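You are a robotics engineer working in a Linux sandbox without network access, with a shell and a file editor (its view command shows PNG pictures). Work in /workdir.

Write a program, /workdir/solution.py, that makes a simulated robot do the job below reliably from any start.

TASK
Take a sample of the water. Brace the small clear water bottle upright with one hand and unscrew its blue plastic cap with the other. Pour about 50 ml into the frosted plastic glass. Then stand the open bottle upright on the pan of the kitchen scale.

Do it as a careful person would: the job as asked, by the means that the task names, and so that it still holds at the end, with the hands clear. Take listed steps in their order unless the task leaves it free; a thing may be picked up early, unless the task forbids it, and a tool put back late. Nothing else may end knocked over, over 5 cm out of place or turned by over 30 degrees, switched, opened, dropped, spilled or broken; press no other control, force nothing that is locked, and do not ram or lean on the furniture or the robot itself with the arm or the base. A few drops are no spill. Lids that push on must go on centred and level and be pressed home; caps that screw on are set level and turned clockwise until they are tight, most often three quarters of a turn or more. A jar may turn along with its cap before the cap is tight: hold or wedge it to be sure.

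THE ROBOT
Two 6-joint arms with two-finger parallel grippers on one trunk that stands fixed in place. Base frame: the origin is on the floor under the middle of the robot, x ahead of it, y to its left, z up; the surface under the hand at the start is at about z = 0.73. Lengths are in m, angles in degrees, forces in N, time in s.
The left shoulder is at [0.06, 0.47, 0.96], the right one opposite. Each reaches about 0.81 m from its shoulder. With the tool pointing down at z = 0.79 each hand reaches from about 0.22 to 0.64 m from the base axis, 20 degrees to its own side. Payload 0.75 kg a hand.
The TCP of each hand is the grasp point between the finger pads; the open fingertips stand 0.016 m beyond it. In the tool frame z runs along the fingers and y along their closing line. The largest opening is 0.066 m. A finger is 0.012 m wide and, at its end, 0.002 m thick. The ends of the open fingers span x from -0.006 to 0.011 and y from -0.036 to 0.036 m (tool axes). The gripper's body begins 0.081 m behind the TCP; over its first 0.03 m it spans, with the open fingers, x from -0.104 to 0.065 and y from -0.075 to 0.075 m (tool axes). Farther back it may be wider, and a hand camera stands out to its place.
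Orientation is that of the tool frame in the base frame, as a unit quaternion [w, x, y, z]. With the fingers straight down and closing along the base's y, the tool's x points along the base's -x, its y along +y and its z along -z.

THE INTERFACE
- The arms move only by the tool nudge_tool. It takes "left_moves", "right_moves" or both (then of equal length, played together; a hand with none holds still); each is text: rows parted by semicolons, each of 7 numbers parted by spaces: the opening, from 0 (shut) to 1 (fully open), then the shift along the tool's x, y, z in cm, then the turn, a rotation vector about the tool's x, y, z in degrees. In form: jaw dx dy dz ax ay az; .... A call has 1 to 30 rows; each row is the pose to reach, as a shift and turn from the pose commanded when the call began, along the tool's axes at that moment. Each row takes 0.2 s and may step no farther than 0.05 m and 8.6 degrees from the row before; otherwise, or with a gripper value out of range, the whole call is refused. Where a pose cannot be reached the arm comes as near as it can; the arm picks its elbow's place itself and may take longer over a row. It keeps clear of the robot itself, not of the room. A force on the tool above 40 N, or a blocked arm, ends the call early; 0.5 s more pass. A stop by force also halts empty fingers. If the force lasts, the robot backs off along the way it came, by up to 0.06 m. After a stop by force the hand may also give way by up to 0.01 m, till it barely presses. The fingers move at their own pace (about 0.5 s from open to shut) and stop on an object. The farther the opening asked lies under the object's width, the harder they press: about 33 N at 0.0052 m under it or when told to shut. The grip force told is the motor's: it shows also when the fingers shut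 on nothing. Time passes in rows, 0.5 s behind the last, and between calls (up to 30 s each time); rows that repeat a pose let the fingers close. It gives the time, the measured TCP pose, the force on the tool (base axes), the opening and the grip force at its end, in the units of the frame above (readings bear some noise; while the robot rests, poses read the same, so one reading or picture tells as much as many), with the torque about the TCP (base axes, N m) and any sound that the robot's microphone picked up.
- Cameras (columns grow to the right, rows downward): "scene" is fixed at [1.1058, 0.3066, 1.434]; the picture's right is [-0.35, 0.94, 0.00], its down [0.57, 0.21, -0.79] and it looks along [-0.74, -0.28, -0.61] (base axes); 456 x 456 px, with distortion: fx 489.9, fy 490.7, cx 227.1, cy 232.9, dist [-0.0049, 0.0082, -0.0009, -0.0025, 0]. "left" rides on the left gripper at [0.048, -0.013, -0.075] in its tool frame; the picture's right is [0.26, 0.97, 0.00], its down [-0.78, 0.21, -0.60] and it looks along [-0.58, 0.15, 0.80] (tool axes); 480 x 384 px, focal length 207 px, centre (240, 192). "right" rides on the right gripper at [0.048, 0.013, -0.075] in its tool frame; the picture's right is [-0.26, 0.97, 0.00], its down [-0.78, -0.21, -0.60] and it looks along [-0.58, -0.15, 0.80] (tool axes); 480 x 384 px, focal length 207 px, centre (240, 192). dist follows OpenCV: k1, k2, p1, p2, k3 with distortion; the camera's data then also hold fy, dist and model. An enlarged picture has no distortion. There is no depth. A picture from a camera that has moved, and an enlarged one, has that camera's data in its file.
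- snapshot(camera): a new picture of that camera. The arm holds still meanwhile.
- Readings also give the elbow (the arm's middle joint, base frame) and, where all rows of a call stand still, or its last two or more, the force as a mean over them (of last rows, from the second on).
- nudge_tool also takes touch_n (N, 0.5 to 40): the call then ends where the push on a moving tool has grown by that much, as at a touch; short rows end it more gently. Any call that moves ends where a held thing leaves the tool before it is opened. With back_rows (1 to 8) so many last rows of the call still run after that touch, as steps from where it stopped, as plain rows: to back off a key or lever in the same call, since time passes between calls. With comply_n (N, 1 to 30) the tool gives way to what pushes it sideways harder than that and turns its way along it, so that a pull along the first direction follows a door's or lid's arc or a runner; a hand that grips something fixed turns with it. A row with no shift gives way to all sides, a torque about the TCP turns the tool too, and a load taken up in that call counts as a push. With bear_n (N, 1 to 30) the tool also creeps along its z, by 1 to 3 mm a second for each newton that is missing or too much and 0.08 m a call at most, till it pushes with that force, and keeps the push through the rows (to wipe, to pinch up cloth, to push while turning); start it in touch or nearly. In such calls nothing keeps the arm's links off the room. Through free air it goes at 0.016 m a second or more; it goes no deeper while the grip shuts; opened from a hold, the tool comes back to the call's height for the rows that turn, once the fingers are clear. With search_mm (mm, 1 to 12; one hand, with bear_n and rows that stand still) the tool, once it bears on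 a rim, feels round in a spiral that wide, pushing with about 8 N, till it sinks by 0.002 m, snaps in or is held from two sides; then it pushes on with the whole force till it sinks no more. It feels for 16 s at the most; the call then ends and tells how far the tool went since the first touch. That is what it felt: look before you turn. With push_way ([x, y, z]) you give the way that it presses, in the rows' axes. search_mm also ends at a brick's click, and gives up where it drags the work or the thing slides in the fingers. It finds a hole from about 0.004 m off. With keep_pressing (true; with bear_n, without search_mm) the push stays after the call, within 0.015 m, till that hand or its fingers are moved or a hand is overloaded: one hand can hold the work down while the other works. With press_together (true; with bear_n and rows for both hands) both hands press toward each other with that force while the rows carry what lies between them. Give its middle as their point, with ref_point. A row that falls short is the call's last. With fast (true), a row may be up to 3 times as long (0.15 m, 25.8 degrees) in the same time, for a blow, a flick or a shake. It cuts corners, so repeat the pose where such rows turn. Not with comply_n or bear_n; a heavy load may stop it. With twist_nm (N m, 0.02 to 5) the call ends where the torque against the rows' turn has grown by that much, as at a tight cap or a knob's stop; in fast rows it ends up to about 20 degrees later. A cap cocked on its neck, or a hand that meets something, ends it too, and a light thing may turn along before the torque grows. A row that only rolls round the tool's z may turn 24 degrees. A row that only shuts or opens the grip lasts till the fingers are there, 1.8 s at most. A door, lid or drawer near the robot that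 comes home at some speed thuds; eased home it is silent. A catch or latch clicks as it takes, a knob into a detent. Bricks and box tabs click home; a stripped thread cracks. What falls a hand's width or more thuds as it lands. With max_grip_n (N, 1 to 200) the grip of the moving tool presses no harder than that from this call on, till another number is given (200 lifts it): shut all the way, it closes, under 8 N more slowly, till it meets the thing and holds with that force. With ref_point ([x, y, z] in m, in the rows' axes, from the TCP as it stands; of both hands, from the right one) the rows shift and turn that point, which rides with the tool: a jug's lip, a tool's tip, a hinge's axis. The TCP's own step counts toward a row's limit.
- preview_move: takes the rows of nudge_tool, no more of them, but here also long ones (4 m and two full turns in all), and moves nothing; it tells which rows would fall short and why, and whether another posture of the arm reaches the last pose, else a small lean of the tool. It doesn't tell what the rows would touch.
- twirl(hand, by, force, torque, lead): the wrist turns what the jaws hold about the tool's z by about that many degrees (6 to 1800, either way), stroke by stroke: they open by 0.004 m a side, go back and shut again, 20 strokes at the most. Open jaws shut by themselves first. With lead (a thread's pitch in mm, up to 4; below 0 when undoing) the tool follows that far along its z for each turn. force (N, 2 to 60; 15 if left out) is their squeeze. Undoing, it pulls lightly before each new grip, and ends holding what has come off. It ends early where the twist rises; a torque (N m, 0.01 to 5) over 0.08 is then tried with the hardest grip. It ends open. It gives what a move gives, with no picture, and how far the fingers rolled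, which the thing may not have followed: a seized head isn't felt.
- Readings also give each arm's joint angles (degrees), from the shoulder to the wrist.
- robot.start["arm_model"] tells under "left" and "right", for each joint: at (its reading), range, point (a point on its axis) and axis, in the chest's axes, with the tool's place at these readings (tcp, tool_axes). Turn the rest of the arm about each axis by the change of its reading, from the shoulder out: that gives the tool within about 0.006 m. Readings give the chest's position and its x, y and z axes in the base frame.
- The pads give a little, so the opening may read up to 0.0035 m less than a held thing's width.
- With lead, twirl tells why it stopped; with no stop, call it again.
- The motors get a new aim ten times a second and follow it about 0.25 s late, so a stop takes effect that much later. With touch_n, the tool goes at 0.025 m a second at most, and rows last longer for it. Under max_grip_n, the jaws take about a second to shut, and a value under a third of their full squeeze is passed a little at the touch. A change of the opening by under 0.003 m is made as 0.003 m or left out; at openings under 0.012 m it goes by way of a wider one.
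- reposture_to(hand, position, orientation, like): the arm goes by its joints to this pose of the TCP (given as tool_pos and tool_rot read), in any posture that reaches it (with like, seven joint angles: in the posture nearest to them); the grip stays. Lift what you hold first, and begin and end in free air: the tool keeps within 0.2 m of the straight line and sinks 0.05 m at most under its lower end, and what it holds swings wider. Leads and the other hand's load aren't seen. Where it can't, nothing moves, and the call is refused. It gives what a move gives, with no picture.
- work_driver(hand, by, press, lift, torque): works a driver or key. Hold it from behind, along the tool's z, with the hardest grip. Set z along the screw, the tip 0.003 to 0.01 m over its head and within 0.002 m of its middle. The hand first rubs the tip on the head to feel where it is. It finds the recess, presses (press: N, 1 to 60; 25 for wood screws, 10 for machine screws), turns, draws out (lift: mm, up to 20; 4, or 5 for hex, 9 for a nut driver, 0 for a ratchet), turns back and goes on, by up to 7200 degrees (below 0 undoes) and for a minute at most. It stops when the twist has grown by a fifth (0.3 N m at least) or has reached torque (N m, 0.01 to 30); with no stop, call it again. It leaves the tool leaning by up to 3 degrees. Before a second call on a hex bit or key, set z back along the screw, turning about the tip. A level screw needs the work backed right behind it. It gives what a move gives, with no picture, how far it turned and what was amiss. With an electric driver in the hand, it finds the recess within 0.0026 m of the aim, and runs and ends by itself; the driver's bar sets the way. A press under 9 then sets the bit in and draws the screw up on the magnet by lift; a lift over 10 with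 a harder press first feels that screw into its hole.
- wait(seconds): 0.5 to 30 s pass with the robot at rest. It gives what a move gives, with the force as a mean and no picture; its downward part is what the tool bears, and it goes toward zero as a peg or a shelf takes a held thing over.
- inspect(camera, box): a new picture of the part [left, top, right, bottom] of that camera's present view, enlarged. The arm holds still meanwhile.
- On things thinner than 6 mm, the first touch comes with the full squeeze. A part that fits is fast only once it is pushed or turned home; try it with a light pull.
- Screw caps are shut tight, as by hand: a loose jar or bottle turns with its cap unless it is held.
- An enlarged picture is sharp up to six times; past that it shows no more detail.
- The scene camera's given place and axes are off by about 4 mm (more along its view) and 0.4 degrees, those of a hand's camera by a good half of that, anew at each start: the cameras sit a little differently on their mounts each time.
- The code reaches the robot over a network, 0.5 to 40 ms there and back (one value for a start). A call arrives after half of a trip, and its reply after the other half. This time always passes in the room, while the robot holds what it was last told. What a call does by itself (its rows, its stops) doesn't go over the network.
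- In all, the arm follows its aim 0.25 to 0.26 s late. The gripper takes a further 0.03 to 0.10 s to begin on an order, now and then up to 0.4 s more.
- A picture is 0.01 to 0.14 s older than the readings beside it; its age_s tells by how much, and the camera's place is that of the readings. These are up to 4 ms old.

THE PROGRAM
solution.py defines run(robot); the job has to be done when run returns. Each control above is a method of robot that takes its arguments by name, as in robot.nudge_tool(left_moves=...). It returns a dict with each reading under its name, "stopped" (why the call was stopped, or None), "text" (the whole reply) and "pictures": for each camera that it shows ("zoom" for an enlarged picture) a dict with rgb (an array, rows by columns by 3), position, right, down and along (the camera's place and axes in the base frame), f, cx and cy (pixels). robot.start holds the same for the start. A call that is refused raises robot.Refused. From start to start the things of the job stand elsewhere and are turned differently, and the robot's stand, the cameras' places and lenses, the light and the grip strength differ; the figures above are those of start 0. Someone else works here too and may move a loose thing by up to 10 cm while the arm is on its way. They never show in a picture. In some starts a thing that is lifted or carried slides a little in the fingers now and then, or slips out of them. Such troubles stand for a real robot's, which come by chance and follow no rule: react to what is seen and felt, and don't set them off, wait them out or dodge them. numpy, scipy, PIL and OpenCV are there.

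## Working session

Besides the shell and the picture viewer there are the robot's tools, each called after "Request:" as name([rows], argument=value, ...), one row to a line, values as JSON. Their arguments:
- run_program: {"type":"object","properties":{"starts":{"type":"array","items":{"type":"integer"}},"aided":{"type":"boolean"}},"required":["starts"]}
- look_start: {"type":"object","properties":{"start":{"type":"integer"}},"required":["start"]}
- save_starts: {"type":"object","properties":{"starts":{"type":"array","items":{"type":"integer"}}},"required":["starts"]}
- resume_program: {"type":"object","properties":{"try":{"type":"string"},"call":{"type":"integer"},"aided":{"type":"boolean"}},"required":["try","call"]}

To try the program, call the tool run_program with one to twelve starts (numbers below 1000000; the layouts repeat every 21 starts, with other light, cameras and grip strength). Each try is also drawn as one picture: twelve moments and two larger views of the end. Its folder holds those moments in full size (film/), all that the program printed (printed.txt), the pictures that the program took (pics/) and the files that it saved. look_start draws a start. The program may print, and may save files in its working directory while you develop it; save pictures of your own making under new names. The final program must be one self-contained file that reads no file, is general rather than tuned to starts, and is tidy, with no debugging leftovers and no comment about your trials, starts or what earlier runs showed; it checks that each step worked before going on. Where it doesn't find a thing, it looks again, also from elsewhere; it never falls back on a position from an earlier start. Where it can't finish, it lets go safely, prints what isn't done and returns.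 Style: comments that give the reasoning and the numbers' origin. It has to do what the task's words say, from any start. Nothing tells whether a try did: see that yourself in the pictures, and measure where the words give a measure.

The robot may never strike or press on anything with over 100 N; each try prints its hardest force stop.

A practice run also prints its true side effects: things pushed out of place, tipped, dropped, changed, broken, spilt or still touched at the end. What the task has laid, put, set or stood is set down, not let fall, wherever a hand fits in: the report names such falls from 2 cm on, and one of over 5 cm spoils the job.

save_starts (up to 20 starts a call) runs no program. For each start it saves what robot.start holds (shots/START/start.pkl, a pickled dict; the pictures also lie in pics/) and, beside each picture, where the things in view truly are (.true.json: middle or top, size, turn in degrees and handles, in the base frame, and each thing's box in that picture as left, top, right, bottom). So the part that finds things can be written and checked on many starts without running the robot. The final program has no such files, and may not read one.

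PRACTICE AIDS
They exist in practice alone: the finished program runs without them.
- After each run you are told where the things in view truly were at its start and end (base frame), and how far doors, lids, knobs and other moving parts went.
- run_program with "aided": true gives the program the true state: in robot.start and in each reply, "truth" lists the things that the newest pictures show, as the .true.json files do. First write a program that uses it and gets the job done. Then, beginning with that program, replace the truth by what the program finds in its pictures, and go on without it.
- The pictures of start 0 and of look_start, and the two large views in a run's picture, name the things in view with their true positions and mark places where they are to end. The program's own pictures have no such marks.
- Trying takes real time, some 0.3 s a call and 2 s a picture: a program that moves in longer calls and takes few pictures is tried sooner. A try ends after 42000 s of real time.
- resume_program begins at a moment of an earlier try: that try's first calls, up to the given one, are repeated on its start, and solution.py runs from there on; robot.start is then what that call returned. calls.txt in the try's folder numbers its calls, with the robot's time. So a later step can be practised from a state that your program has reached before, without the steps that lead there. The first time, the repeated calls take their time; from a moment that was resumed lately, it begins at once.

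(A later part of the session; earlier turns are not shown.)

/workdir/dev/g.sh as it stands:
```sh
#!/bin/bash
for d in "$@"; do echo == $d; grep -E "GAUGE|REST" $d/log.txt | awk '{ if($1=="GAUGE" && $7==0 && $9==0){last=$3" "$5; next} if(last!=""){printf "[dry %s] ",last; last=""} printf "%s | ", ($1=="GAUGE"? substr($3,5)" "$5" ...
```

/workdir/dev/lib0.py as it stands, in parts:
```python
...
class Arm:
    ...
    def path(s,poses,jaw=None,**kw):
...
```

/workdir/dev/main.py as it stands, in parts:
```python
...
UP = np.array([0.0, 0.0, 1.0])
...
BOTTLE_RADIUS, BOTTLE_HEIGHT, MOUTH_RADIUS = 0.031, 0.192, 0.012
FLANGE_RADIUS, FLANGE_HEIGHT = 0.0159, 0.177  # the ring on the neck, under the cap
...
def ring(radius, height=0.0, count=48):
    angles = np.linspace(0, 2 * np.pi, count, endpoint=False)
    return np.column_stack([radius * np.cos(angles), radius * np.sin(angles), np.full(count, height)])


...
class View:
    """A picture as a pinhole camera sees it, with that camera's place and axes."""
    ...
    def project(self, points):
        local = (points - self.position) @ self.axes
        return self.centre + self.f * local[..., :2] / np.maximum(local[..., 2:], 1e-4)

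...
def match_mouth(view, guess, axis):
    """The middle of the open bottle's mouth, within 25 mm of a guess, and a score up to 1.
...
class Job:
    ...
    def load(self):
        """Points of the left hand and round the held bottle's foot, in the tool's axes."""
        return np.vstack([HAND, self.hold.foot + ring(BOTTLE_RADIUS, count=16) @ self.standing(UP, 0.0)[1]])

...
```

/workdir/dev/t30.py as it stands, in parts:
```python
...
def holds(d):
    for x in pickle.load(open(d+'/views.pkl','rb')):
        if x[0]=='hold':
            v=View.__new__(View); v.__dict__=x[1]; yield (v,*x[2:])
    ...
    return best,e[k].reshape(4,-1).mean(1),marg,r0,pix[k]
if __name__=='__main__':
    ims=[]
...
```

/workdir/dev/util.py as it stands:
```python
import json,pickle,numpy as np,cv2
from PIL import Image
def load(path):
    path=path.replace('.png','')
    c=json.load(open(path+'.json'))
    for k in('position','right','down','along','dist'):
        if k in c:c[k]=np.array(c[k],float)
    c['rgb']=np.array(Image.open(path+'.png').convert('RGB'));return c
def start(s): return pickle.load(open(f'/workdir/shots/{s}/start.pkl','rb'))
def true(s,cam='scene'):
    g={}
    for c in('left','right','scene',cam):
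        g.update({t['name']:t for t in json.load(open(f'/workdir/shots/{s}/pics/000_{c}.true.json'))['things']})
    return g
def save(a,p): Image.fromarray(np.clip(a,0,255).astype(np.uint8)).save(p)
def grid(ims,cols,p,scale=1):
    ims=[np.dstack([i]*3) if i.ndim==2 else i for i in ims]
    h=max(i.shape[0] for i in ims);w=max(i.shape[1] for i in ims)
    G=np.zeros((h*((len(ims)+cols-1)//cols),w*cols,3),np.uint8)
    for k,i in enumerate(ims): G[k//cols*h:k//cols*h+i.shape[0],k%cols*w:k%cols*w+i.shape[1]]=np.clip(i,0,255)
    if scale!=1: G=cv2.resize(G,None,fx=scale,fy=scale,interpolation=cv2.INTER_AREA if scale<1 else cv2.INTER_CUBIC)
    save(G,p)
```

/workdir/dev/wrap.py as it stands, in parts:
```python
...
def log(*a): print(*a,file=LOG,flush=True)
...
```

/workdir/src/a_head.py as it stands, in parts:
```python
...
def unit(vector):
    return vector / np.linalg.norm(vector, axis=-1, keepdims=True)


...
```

```bash
cd /workdir; L=runs/027_start2/log.txt; grep -E "HELD|MOUTH|plan_pour" $L | cut -c1-190 | sed -n '1,12p;40,75p'; dev/g.sh runs/027_start2 | cut -c1-2500; grep -c GAUGE $L; grep GAUGE $L | awk 'NR%300==0'
```

```text
HELD # 121 gap 0.0516 marks 405 band -0.2 firm change [ 0.1 -0. ] [ 0.4 -0. ] true-believed in tool [-0.7 -0.9  0.6] tilt 0 believed 0.2
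HELD # 125 gap 0.0516 marks 405 band 0.0 firm change [ 0.1 -0.2] [-0.3 -0.1] true-believed in tool [-0.8 -1.   1.4] tilt 1 believed 0.8
HELD # 128 gap 0.0516 marks 405 band 0.0 firm change [ 0.  -0.2] [-0.4 -0.1] true-believed in tool [-0.6 -1.3  0.7] tilt 0 believed 0.1
#129 t=157.4 >> plan_pour
#129 t=157.6 << plan_pour (Plan(toward=np.float64(-128.7469608928752), azimuth=np.float64(-50.746960892875194), floor=0.033), array([ 1.0909,  0.6823,  0.8082, -0.0039,  1.3083, -0.1097])) b
HELD # 134 gap 0.0516 marks 405 band 0.5 firm change [-0.1 -0.1] [-0.6 -0.1] true-believed in tool [-0.5  0.9  3.3] tilt 2 believed 1.8
HELD # 141 gap 0.0501 marks 405 band -1.4 firm change [ 2.4 -4.7] [-4.6  0. ] true-believed in tool [1.  2.1 2.3] tilt 41 believed 41.0
MOUTH # 142 True score 0.59 cpu 0.06 shift [-3.4  0.7  2.1] mouth in tool [-85.2   1.2 -30.9] lag [-0.3  0.6  0. ]
HELD # 145 gap 0.0501 marks 405 band -1.6 firm change [ 2.4 -5.1] [-5.1  0. ] true-believed in tool [0.4 1.8 3. ] tilt 43 believed 43.6
MOUTH # 146 True score 0.59 cpu 0.05 shift [-3.1  0.7  3.5] mouth in tool [-84.6   1.2 -30.7] lag [ 0.1  1.8 -0.9]
HELD # 149 gap 0.0501 marks 405 band -1.6 firm change [ 2.8 -5.3] [-4.4 -0.1] true-believed in tool [0.3 1.3 3.2] tilt 46 believed 46.2
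MOUTH # 150 True score 0.69 cpu 0.05 shift [-4.1  1.2  1.6] mouth in tool [-85.4   1.6 -31.8] lag [1.  0.2 0.2]
MOUTH # 206 True score 0.48 cpu 0.06 shift [3.8 0.5 2.5] mouth in tool [-77.8   0.9 -31.1] lag [-0.4  0.4 -1.8]
HELD # 209 gap 0.0501 marks 405 band -1.3 firm change [ 2.3 -5.7] [-6.1 -0.1] true-believed in tool [1.8 1.8 3.5] tilt 76 believed 76.0
MOUTH # 210 True score 0.39 cpu 0.06 shift [3.9 0.5 4.9] mouth in tool [-77.2   1.  -31.4] lag [-0.1  0.4 -1.1]
HELD # 213 gap 0.0501 marks 405 band -1.4 firm change [ 3.8 -5.4] [-2.9 -0.2] true-believed in tool [0.4 1.8 3.4] tilt 77 believed 77.5
MOUTH # 214 True score 0.45 cpu 0.05 shift [3.2 0.4 1.1] mouth in tool [-77.7   0.8 -30. ] lag [0.1 0.1 1.5]
HELD # 217 gap 0.0501 marks 405 band -1.4 firm change [ 2.8 -5. ] [-4.3 -0. ] true-believed in tool [1.5 1.1 3.7] tilt 78 believed 78.0
MOUTH # 218 True score 0.43 cpu 0.05 shift [2.6 0.3 2.3] mouth in tool [-78.8   0.7 -30.5] lag [-0.3 -1.5  0.7]
HELD # 221 gap 0.0501 marks 405 band -1.4 firm change [ 2.9 -5.2] [-4.3 -0.1] true-believed in tool [1.5 1.8 4.2] tilt 79 believed 78.8
MOUTH # 222 True score 0.40 cpu 0.05 shift [3.  0.3 2.5] mouth in tool [-78.3   0.8 -30.7] lag [ 0.3  1.2 -0.1]
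HELD # 225 gap 0.0501 marks 405 band -1.4 firm change [ 3.7 -5.1] [-2.9 -0.1] true-believed in tool [1.1 1.8 3.5] tilt 80 believed 80.2
MOUTH # 226 True score 0.40 cpu 0.06 shift [ 1.8  0.2 -0. ] mouth in tool [-79.3   0.6 -30.8] lag [-0.2  0.1  0.4]
HELD # 229 gap 0.0501 marks 405 band -1.5 firm change [ 1.7 -3. ] [-3.6  0.8] true-believed in tool [2.5 1.4 2. ] tilt 81 believed 81.0
MOUTH # 230 True score 0.42 cpu 0.05 shift [ 3.1  0.2 -0.8] mouth in tool [-79.7   0.7 -30.5] lag [-1.  -1.1  1.2]
HELD # 233 gap 0.0501 marks 405 band -1.5 firm change [ 3.1 -5. ] [-3.7 -0. ] true-believed in tool [1.7 1.8 3.6] tilt 82 believed 82.1
MOUTH # 234 True score 0.43 cpu 0.06 shift [2.  0.2 1.2] mouth in tool [-79.3   0.6 -30.8] lag [ 0.3  0.8 -1.3]
HELD # 237 gap 0.0501 marks 405 band -1.4 firm change [ 2.8 -5.1] [-4.5  0.1] true-believed in tool [1.8 1.4 3.9] tilt 82 believed 82.7
MOUTH # 238 True score 0.38 cpu 0.06 shift [2.6 0.2 2.7] mouth in tool [-78.8   0.7 -30.6] lag [-0.2  0.5 -0.6]
HELD # 246 gap 0.0501 marks 405 band -1.5 firm change [ 1.6 -5.2] [-6.7  0.2] true-believed in tool [3.3 1.7 3.4] tilt 84 believed 83.7
MOUTH # 247 True score 0.31 cpu 0.07 shift [34.6  3.   1.5] mouth in tool [-46.9   3.4 -35.3] lag [ 0.2 -1.   0.6]
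HELD # 3836 gap 0.0498 marks 405 band 2.1 firm change [ 8.  -5.6] [-1.9  0.8] true-believed in tool [-2.7  1.5  3.8] tilt 2 believed 4.7
HELD # 3839 gap 0.0498 marks 405 band 2.0 firm change [ 7.2 -4.2] [-1.6  1.1] true-believed in tool [-2.4 -1.2  3.7] tilt 3 believed 0.7
== runs/027_start2
[dry t=193.95 82.1] 4.86 82.7 V9.4 r1 f9.9 q10.5 | 5.00 82.7 V13.3 r1 f12.5 q11.5 | 5.15 82.7 V3.1 r0 f13.0 q10.5 | 5.30 82.7 V2.3 r0 f3.6 q2.6 | 5.45 82.7 V8.6 r0 f3.9 q2.2 | 5.60 82.7 V1.6 r0 f1.3 q0.0 | 6.41 83.7 V14.1 r1 f11.7 q3.1 | 6.56 83.7 V14.1 r1 f14.3 q5.6 | 6.71 83.7 V15.6 r1 f16.2 q9.4 | 6.86 83.7 V17.2 r1 f17.0 q6.8 | 7.01 83.7 V18.8 r1 f19.4 q12.4 | 7.16 83.7 V17.2 r1 f20.6 q10.6 | 7.31 83.7 V21.2 r1 f21.6 q8.0 | 7.45 83.7 V22.0 r1 f22.3 q8.0 | 7.60 83.7 V24.6 r1 f24.2 q8.8 | 7.75 83.7 V24.6 r1 f25.1 q8.6 | 7.90 83.7 V24.6 r1 f26.3 q8.2 | 8.05 83.7 V25.4 r1 f26.1 q8.1 | 8.20 83.7 V28.0 r1 f27.2 q7.9 | 8.35 83.7 V28.8 r1 f29.1 q7.7 | 8.50 83.7 V28.8 r1 f30.2 q7.3 | 8.64 83.7 V30.5 r1 f30.7 q7.3 | 8.80 83.7 V29.7 r1 f30.8 q5.7 | 8.94 83.7 V31.4 r1 f31.6 q5.7 | 9.10 83.7 V31.4 r1 f31.5 q5.6 | 9.24 83.7 V33.9 r1 f33.3 q5.7 | 9.39 83.7 V30.5 r1 f33.2 q5.6 | 9.54 83.7 V33.9 r1 f34.1 q4.4 | 9.69 83.7 V30.5 r1 f31.7 q3.6 | 0.05 84.9 V33.9 r1 f34.0 q2.4 | 0.20 84.9 V82.9 r1 f34.6 q3.6 | 0.35 84.9 V78.8 r1 f79.1 q7.8 | REST 39.0 [39.  39.8 39. ] after [79.1  7.8] lag -5.16 tilt 84.9 | 2.62 71.4 V39.0 r1 f39.0 q1.0 | 3.24 71.6 V39.8 r1 f39.2 q1.0 | 3.39 71.6 V39.0 r1 f39.0 q1.0 | 3.53 71.6 V39.8 r1 f39.8 q1.0 | 3.68 71.6 V39.8 r1 f39.8 q1.0 | 3.82 71.6 V39.8 r1 f39.9 q1.0 | 3.96 71.6 V39.0 r1 f39.9 q1.0 | 4.10 71.6 V39.0 r1 f39.0 q1.0 | 4.24 71.6 V39.8 r1 f39.0 q1.0 | 4.84 73.0 V39.0 r1 f39.0 q1.0 | 4.99 73.0 V39.8 r1 f39.8 q1.0 | 5.13 73.0 V39.8 r1 f39.8 q1.0 | 5.27 73.0 V39.8 r1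 f39.8 q1.0 | 5.42 73.0 V39.0 r1 f39.8 q1.0 | 5.56 73.0 V39.8 r1 f39.8 q1.0 | 5.70 73.0 V39.8 r1 f39.8 q1.0 | 5.85 73.0 V39.0 r1 f39.8 q1.0 | 6.54 73.9 V39.8 r1 f39.8 q1.0 | 6.69 73.9 V39.8 r1 f39.8 q1.0 | 6.83 73.9 V39.8 r1 f39.8 q1.0 | 6.97 73.9 V39.8 r1 f39.8 q1.0 | 7.11 73.9 V39.8 r1 f39.8 q1.0 | 7.26 73.9 V39.8 r1 f39.9 q1.0 | 7.40 73.9 V39.8 r1 f39.8 q1.0 | 7.54 73.9 V39.8 r1 f39.8 q1.0 | 8.14 75.1 V39.8 r1 f39.8 q1.0 | 8.29 75.1 V39.8 r1 f39.8 q1.0 | 8.43 75.1 V39.8 r1 f39.8 q1.0 | 8.57 75.1 V39.8 r1 f39.8 q1.0 | 8.72 75.1 V39.8 r1 f39.8 q1.0 | 8.86 75.1 V39.8 r1 f39.8 q1.0 | 9.00 75.1 V39.8 r1 f39.8 q1.0 | 9.15 75.1 V39.8 r1 f39.8 q1.0 | 9.74 76.0 V39.8 r1 f39.8 q1.0 | 9.89 76.0 V39.8 r1 f39.8 q1.0 | 0.04 76.0 V39.8 r1 f39.8 q1.0 | 0.18 76.0 V39.8 r1 f39.8 q1.0 | 0.33 76.0 V39.8 r1 f39.8 q1.0 | 0.47 76.0 V39.8 r1 f39.8 q1.0 | 0.62 76.0 V39.8 r1 f39.8 q1.0 | 0.76 76.0 V39.8 r1 f39.8 q1.0 | 1.35 77.0 V39.8 r1 f39.8 q1.0 | 1.50 77.0 V39.8 r1 f39.8 q1.0 | 1.64 77.0 V39.0 r
3104
GAUGE #561 t=257.79 tilt 75.2 V 39.8 run 1 fit 39.8 flow 1.0
GAUGE #912 t=326.72 tilt 72.1 V 39.8 run 1 fit 39.8 flow 1.0
GAUGE #1263 t=395.99 tilt 68.9 V 39.8 run 1 fit 39.8 flow 1.0
GAUGE #1609 t=462.29 tilt 79.2 V 40.7 run 1 fit 40.7 flow 1.0
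GAUGE #1961 t=532.00 tilt 76.8 V 40.7 run 1 fit 40.7 flow 1.0
GAUGE #2311 t=600.83 tilt 72.9 V 40.7 run 1 fit 40.7 flow 1.0
GAUGE #2661 t=669.55 tilt 68.8 V 39.8 run 1 fit 39.8 flow 1.0
GAUGE #3008 t=735.64 tilt 79.8 V 40.7 run 1 fit 40.7 flow 1.0
GAUGE #3359 t=804.09 tilt 77.1 V 39.8 run 1 fit 39.8 flow 1.0
GAUGE #3710 t=873.00 tilt 74.2 V 43.4 run 1 fit 43.4 flow 1.0
```

```bash
cd /workdir; cat > dev/vm.py <<'E'
import sys,glob,pickle; sys.path.insert(0,'dev')
from main import *
from util import grid
def views(d,kind):
    for x in pickle.load(open(d+'/views.pkl','rb')):
        if x[0]==kind:
            v=View.__new__(View); v.__dict__=x[1]; yield (v,*x[2:])
def draw(im,px,c,r=1):
    for p in px.reshape(-1,2): cv2.circle(im,tuple(np.int32(p)),r,c,-1)
if __name__=='__main__':
    ims=[]
    for d in sys.argv[2:]:
        L=list(views(d,'mouth'))
        for i in eval(sys.argv[1]):
            v,g,a,_=L[i]; p,s=match_mouth(v,g,a); im=v.rgb.copy()
            R=Rotation.align_vectors([a],[UP])[0]
            draw(im,v.project(p+R.apply(np.vstack([ring(MOUTH_RADIUS,0,12),ring(FLANGE_RADIUS,-.015,12)]))),(255,0,0)); draw(im,v.project(g),(0,255,0),3)
            c=np.int32(v.project(g)); im=np.pad(im,((150,150),(150,150),(0,0)))[c[1]+20:c[1]+280,c[0]+20:c[0]+280].copy()
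            cv2.putText(im,'%s %d %.0fdeg %.2f'%(d[14:],i,np.degrees(np.arccos(a[2])),s),(5,20),0,.6,(255,255,0),2); ims.append(im)
    grid(ims,len(eval(sys.argv[1])),'/tmp/m.png',1.1)
E
python3 dev/vm.py '[0,8,14,-4,-2,-1]' runs/027_start*; for s in 4 5 6; do grep MOUTH runs/027_start$s/log.txt | awk '{printf "%s ",$6} END{print ""}'; grep MOUTH runs/027_start$s/log.txt | sed 's/.*tool//' | awk 'NR%4==0' | tr '\n' ' '; echo; done
```

```text
0.68 0.69 0.66 0.66 0.70 0.70 0.70 0.69 0.71 0.69 0.68 0.66 0.59 0.56 0.52 0.48 0.47 0.49 0.49 0.44 0.44 0.44 0.39 0.40 0.35 0.37 
 [-83.1  -0.9 -19.8] lag [ 0.1  0.5 -0. ]  [-83.5  -1.3 -20.1] lag [-0.1 -0.9  1. ]  [-84.3  -1.  -21.5] lag [-0.3  0.8  0.8]  [-83.1  -0.4 -19. ] lag [-0.3  0.4 -0.2]  [-83.   -0.5 -19.3] lag [-0.2 -1.7 -0. ]  [-84.2  -0.7 -20.3] lag [-0.5 -0.4  0.1] 
0.61 0.67 0.58 0.66 0.62 0.69 0.70 0.70 0.67 0.64 0.65 0.64 0.63 0.59 0.65 0.58 0.51 0.42 0.44 0.47 0.43 0.45 0.49 0.35 0.45 
 [-83.9  -0.  -24.9] lag [ 1.3  0.7 -2.1]  [-84.8  -0.6 -25.7] lag [0.3 0.5 0.8]  [-87.3  -0.2 -27.2] lag [ 0.5 -0.1 -0.1]  [-85.9   0.3 -27.4] lag [-0.5 -0.3 -0.3]  [-86.3   0.4 -27. ] lag [-1.1 -0.6 -0.5]  [-86.9   0.3 -27.3] lag [-0.  -0.3  0.8] 
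0.61 0.60 0.64 0.73 0.73 0.77 0.72 0.67 0.69 0.68 0.66 0.64 0.55 0.62 0.63 0.52 0.46 0.47 0.48 0.38 0.37 0.41 0.39 
 [-80.8  -0.1 -28.2] lag [-0.2 -0.1  0.6]  [-84.4  -0.3 -27.2] lag [ 0.7  1.7 -1.2]  [-87.    0.  -27.6] lag [0.5 1.  0.9]  [-85.8   0.7 -28.6] lag [ 0.7 -0.3 -1. ]  [-84.    0.9 -27.9] lag [-0.8 -0.5 -1. ] 
```

View /tmp/m.png

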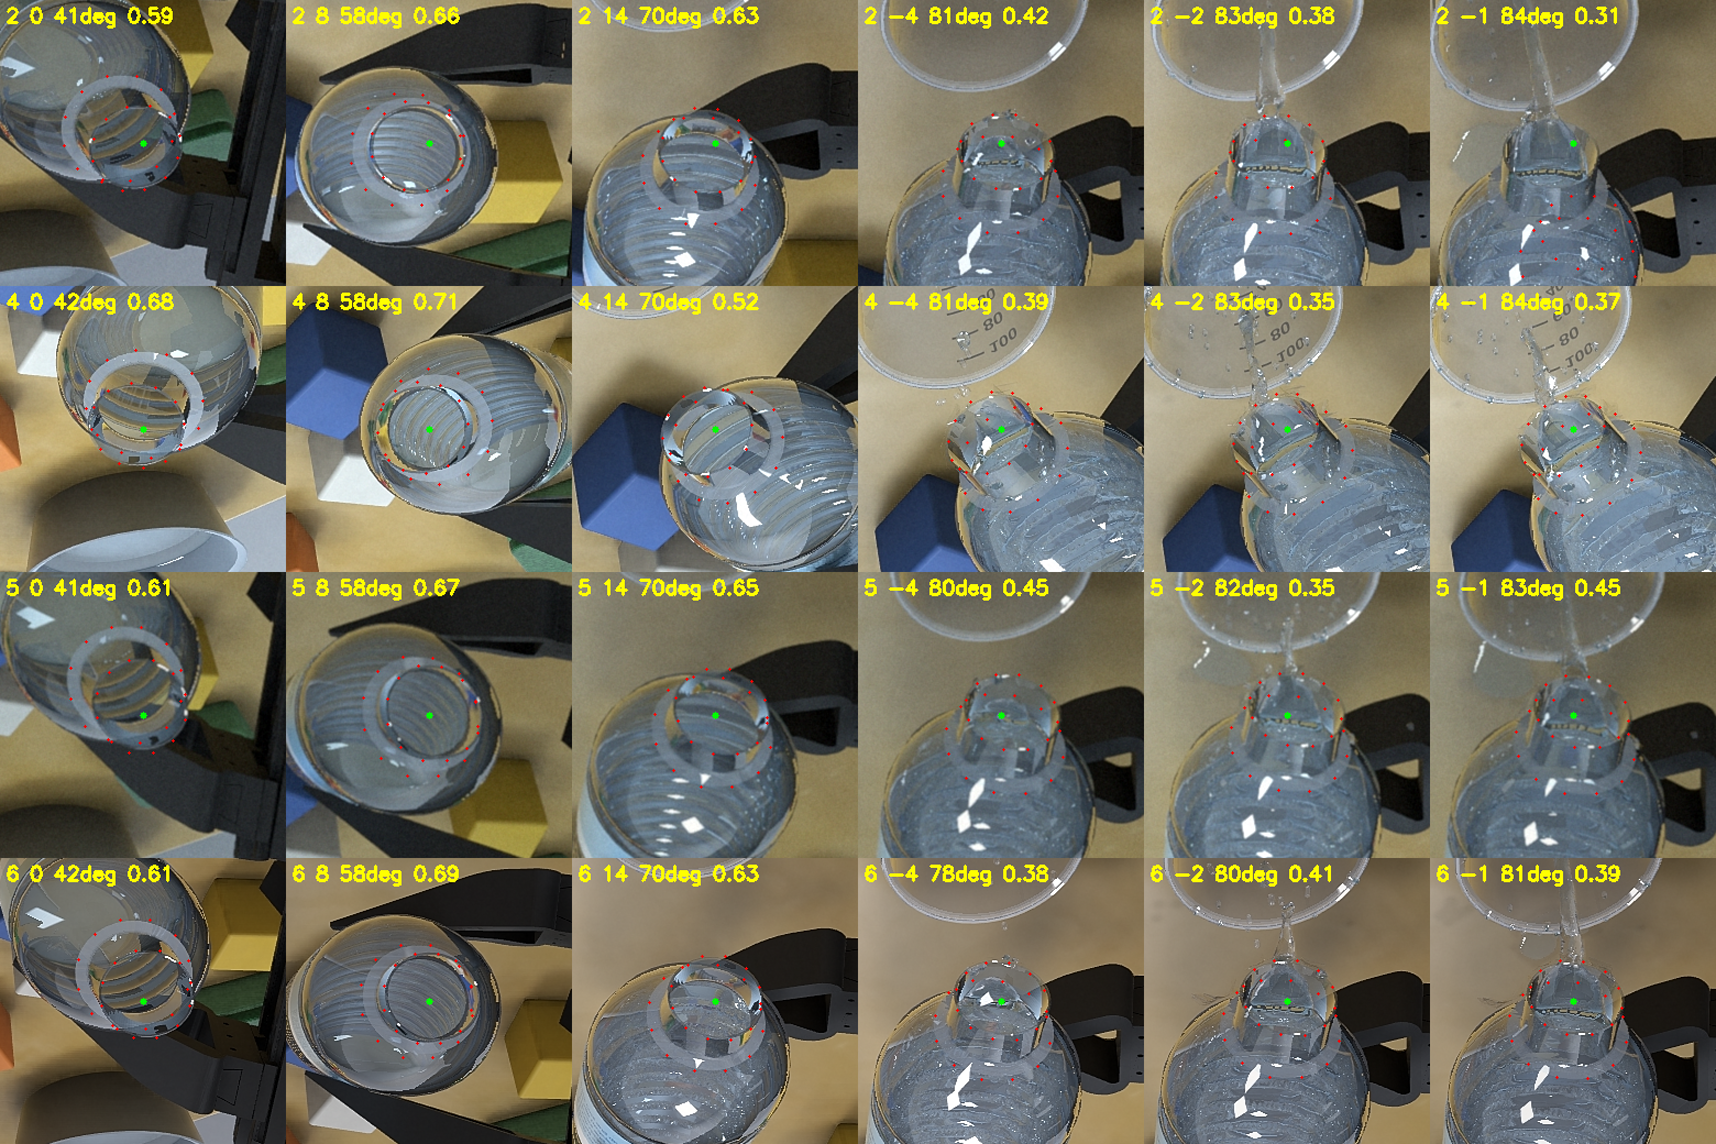

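```bash
cd /workdir; cat > dev/vg.py <<'E'
import sys; sys.path.insert(0,'dev')
from vm import *
ims=[]; idx=eval(sys.argv[1])
for d in sys.argv[2:]:
    L=list(views(d,'gauge')); 
    import re
    G=[l for l in open(d+'/log.txt') if l.startswith('GAUGE')]
    t0=next(float(l.split()[2][2:]) for l in G if float(l.split()[6])>2 )
    k0=int(np.argmin([abs(x[-1]-t0) for x in L]))
    for i in idx:
        v,rim,m,a,t=L[min(k0+i,len(L)-1)]; im=v.rgb.copy()
        way=unit(a*[1,1,0]); lip=m+MOUTH_RADIUS*unit(np.cross(np.cross(a,-UP),a)); 
        for sp,c in((0,(255,0,0)),(.15,(0,255,0))):
            T=np.sqrt(2*(lip[2]-np.array([rim[2]+.02,rim[2],rim[2]-.03,rim[2]-.06]))/9.81)[:,None]
            draw(im,v.project(lip+way*sp*T-UP*9.81/2*T*T),c,2)
        draw(im,v.project(rim),(0,0,255),2)
        cv2.putText(im,'%s %d %.1f f%.0f d%.0f'%(d[14:],i,t-t0,1000*(lip[2]-rim[2]),1000*(lip-rim)@way),(65,20),0,.6,(255,255,0),2); ims.append(im[:,60:420])
grid(ims,len(idx),'/tmp/m.png',0.85)
E
python3 dev/vg.py '[-2,-1,0,2,5,12]' runs/027_start[2456]; dev/g.sh runs/027_start[456]
```

```text
== runs/027_start4
[dry t=365.93 82.9] 6.95 84.0 V0.0 r1 f0.0 q7.0 | 7.10 84.0 V14.8 r1 f7.7 q7.0 | 7.25 84.0 V14.8 r1 f15.2 q11.0 | 7.40 84.0 V19.5 r0 f19.1 q12.5 | 7.55 84.0 V13.3 r0 f22.3 q22.3 | 7.70 84.0 V13.3 r1 f14.8 q7.5 | 8.64 85.0 V23.7 r1 f18.5 q4.6 | 8.79 85.0 V28.0 r1 f25.3 q8.5 | 8.94 85.0 V27.1 r1 f27.4 q9.8 | 9.08 85.0 V30.5 r1 f30.9 q11.1 | 9.24 85.0 V31.4 r1 f31.7 q12.0 | 9.39 85.0 V33.1 r1 f33.6 q12.6 | 9.54 85.0 V33.1 r1 f34.8 q10.6 | 9.68 85.0 V35.6 r1 f36.2 q10.4 | 9.83 85.0 V35.6 r1 f36.5 q9.8 | 9.97 85.0 V36.4 r1 f37.4 q8.9 | 0.12 85.0 V37.3 r1 f38.1 q8.1 | 0.28 85.0 V39.0 r1 f39.1 q7.4 | 0.42 85.0 V39.8 r1 f40.0 q7.1 | 0.57 85.0 V41.6 r1 f41.4 q7.1 | 0.73 85.0 V41.6 r1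 f42.2 q7.1 | 0.88 85.0 V44.3 r1 f44.2 q7.2 | 1.03 85.0 V41.6 r1 f44.1 q7.1 | 1.18 85.0 V41.6 r1 f42.8 q5.6 | 1.33 85.0 V43.4 r0 f43.4 q5.0 | 1.48 85.0 V47.9 r0 f44.5 q5.5 | 1.63 85.0 V44.3 r0 f44.9 q4.3 | 1.78 85.0 V46.1 r0 f46.4 q4.1 | REST 53.3 [53.3 53.3 53.3] after [46.4  4.1] lag 1.71 tilt 85.0 | 
== runs/027_start5
[dry t=194.19 80.9] 5.43 82.1 V7.0 r0 f7.2 q5.6 | 5.58 82.1 V7.8 r1 f8.0 q7.0 | 5.73 82.1 V0.0 r1 f8.9 q5.6 | 5.88 82.1 V5.5 r1 f5.3 q1.0 | 6.03 82.1 V0.0 r1 f-0.4 q1.0 | 6.18 82.1 V7.8 r0 f4.9 q0.0 | 7.36 83.0 V13.3 r1 f13.6 q5.3 | 7.51 83.0 V12.5 r1 f14.6 q6.6 | 7.66 83.0 V14.1 r1 f14.2 q4.2 | 7.81 83.0 V16.4 r1 f15.3 q6.9 | 7.95 83.0 V15.6 r1 f16.3 q6.9 | 8.10 83.0 V15.6 r1 f16.5 q4.5 | 8.85 83.8 V17.2 r1 f18.2 q3.3 | 9.01 83.8 V23.7 r1 f20.6 q5.3 | 9.16 83.8 V24.6 r1 f24.9 q6.1 | 9.31 83.8 V26.3 r1 f26.5 q7.5 | 9.46 83.8 V28.8 r1 f28.1 q8.8 | 9.61 83.8 V25.4 r1 f29.5 q9.0 | 9.77 83.8 V29.7 r1 f30.2 q9.7 | 9.91 83.8 V31.4 r1 f31.4 q8.4 | 0.06 83.8 V32.2 r1 f32.6 q8.3 | 0.21 83.8 V31.4 r1 f33.7 q8.3 | 0.36 83.8 V32.2 r1 f33.0 q7.8 | 0.52 83.8 V32.2 r1 f33.4 q5.9 | 0.67 83.8 V33.1 r1 f33.3 q5.5 | 0.82 83.8 V30.5 r1 f33.5 q3.7 | 1.65 85.4 V37.3 r1 f37.2 q4.0 | 1.79 85.4 V40.7 r1 f38.4 q5.9 | 1.94 85.4 V42.5 r1 f42.0 q7.3 | 2.08 85.4 V42.5 r1 f43.4 q8.4 | 2.23 85.4 V46.1 r1 f46.3 q11.0 | REST 51.5 [51.5 51.5 51.5] after [46.3 11. ] lag 0.48 tilt 85.4 | 
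== runs/027_start6
[dry t=219.11 79.8] 0.15 81.1 V6.2 r1 f6.5 q7.0 | 0.29 81.1 V7.0 r1 f7.3 q7.0 | 0.44 81.1 V8.6 r1 f8.3 q6.1 | 0.59 81.1 V7.8 r1 f9.1 q6.0 | 0.74 81.1 V10.9 r1 f11.3 q7.9 | 0.88 81.1 V11.7 r1 f12.0 q7.5 | 1.54 82.0 V16.4 r1 f16.9 q7.4 | 1.69 82.0 V17.2 r1 f17.9 q7.3 | 1.84 82.0 V18.0 r1 f18.6 q7.1 | 1.98 82.0 V19.5 r1 f19.6 q7.0 | 2.13 82.0 V18.8 r0 f20.3 q6.7 | 2.28 82.0 V24.6 r1 f21.9 q7.0 | 2.42 82.0 V10.9 r0 f21.1 q6.7 | 2.57 82.0 V22.9 r0 f23.1 q6.2 | 3.24 82.9 V28.8 r1 f28.3 q7.6 | 3.39 82.9 V28.8 r1 f29.2 q7.4 | 3.54 82.9 V31.4 r1 f31.7 q8.8 | 3.68 82.9 V33.9 r1 f33.0 q9.1 | 3.83 82.9 V32.2 r1 f34.6 q9.9 | 3.99 82.9 V35.6 r1 f36.3 q9.2 | 4.14 82.9 V35.6 r1 f36.0 q8.7 | 4.29 82.9 V37.3 r1 f37.7 q8.2 | 4.44 82.9 V38.1 r1 f38.6 q8.0 | 4.59 82.9 V39.8 r1 f40.1 q8.1 | 4.73 82.9 V39.0 r1 f40.9 q7.8 | 4.87 82.9 V39.0 r1 f40.2 q6.8 | 5.02 82.9 V41.6 r1 f41.0 q5.9 | 5.17 82.9 V40.7 r0 f41.0 q5.6 | 5.31 82.9 V44.3 r1 f43.7 q6.1 | 5.46 82.9 V46.1 r1 f45.5 q6.1 | REST 49.7 [49.7 49.7 49.7] after [45.5  6.1] lag 0.69 tilt 82.9 | 
```

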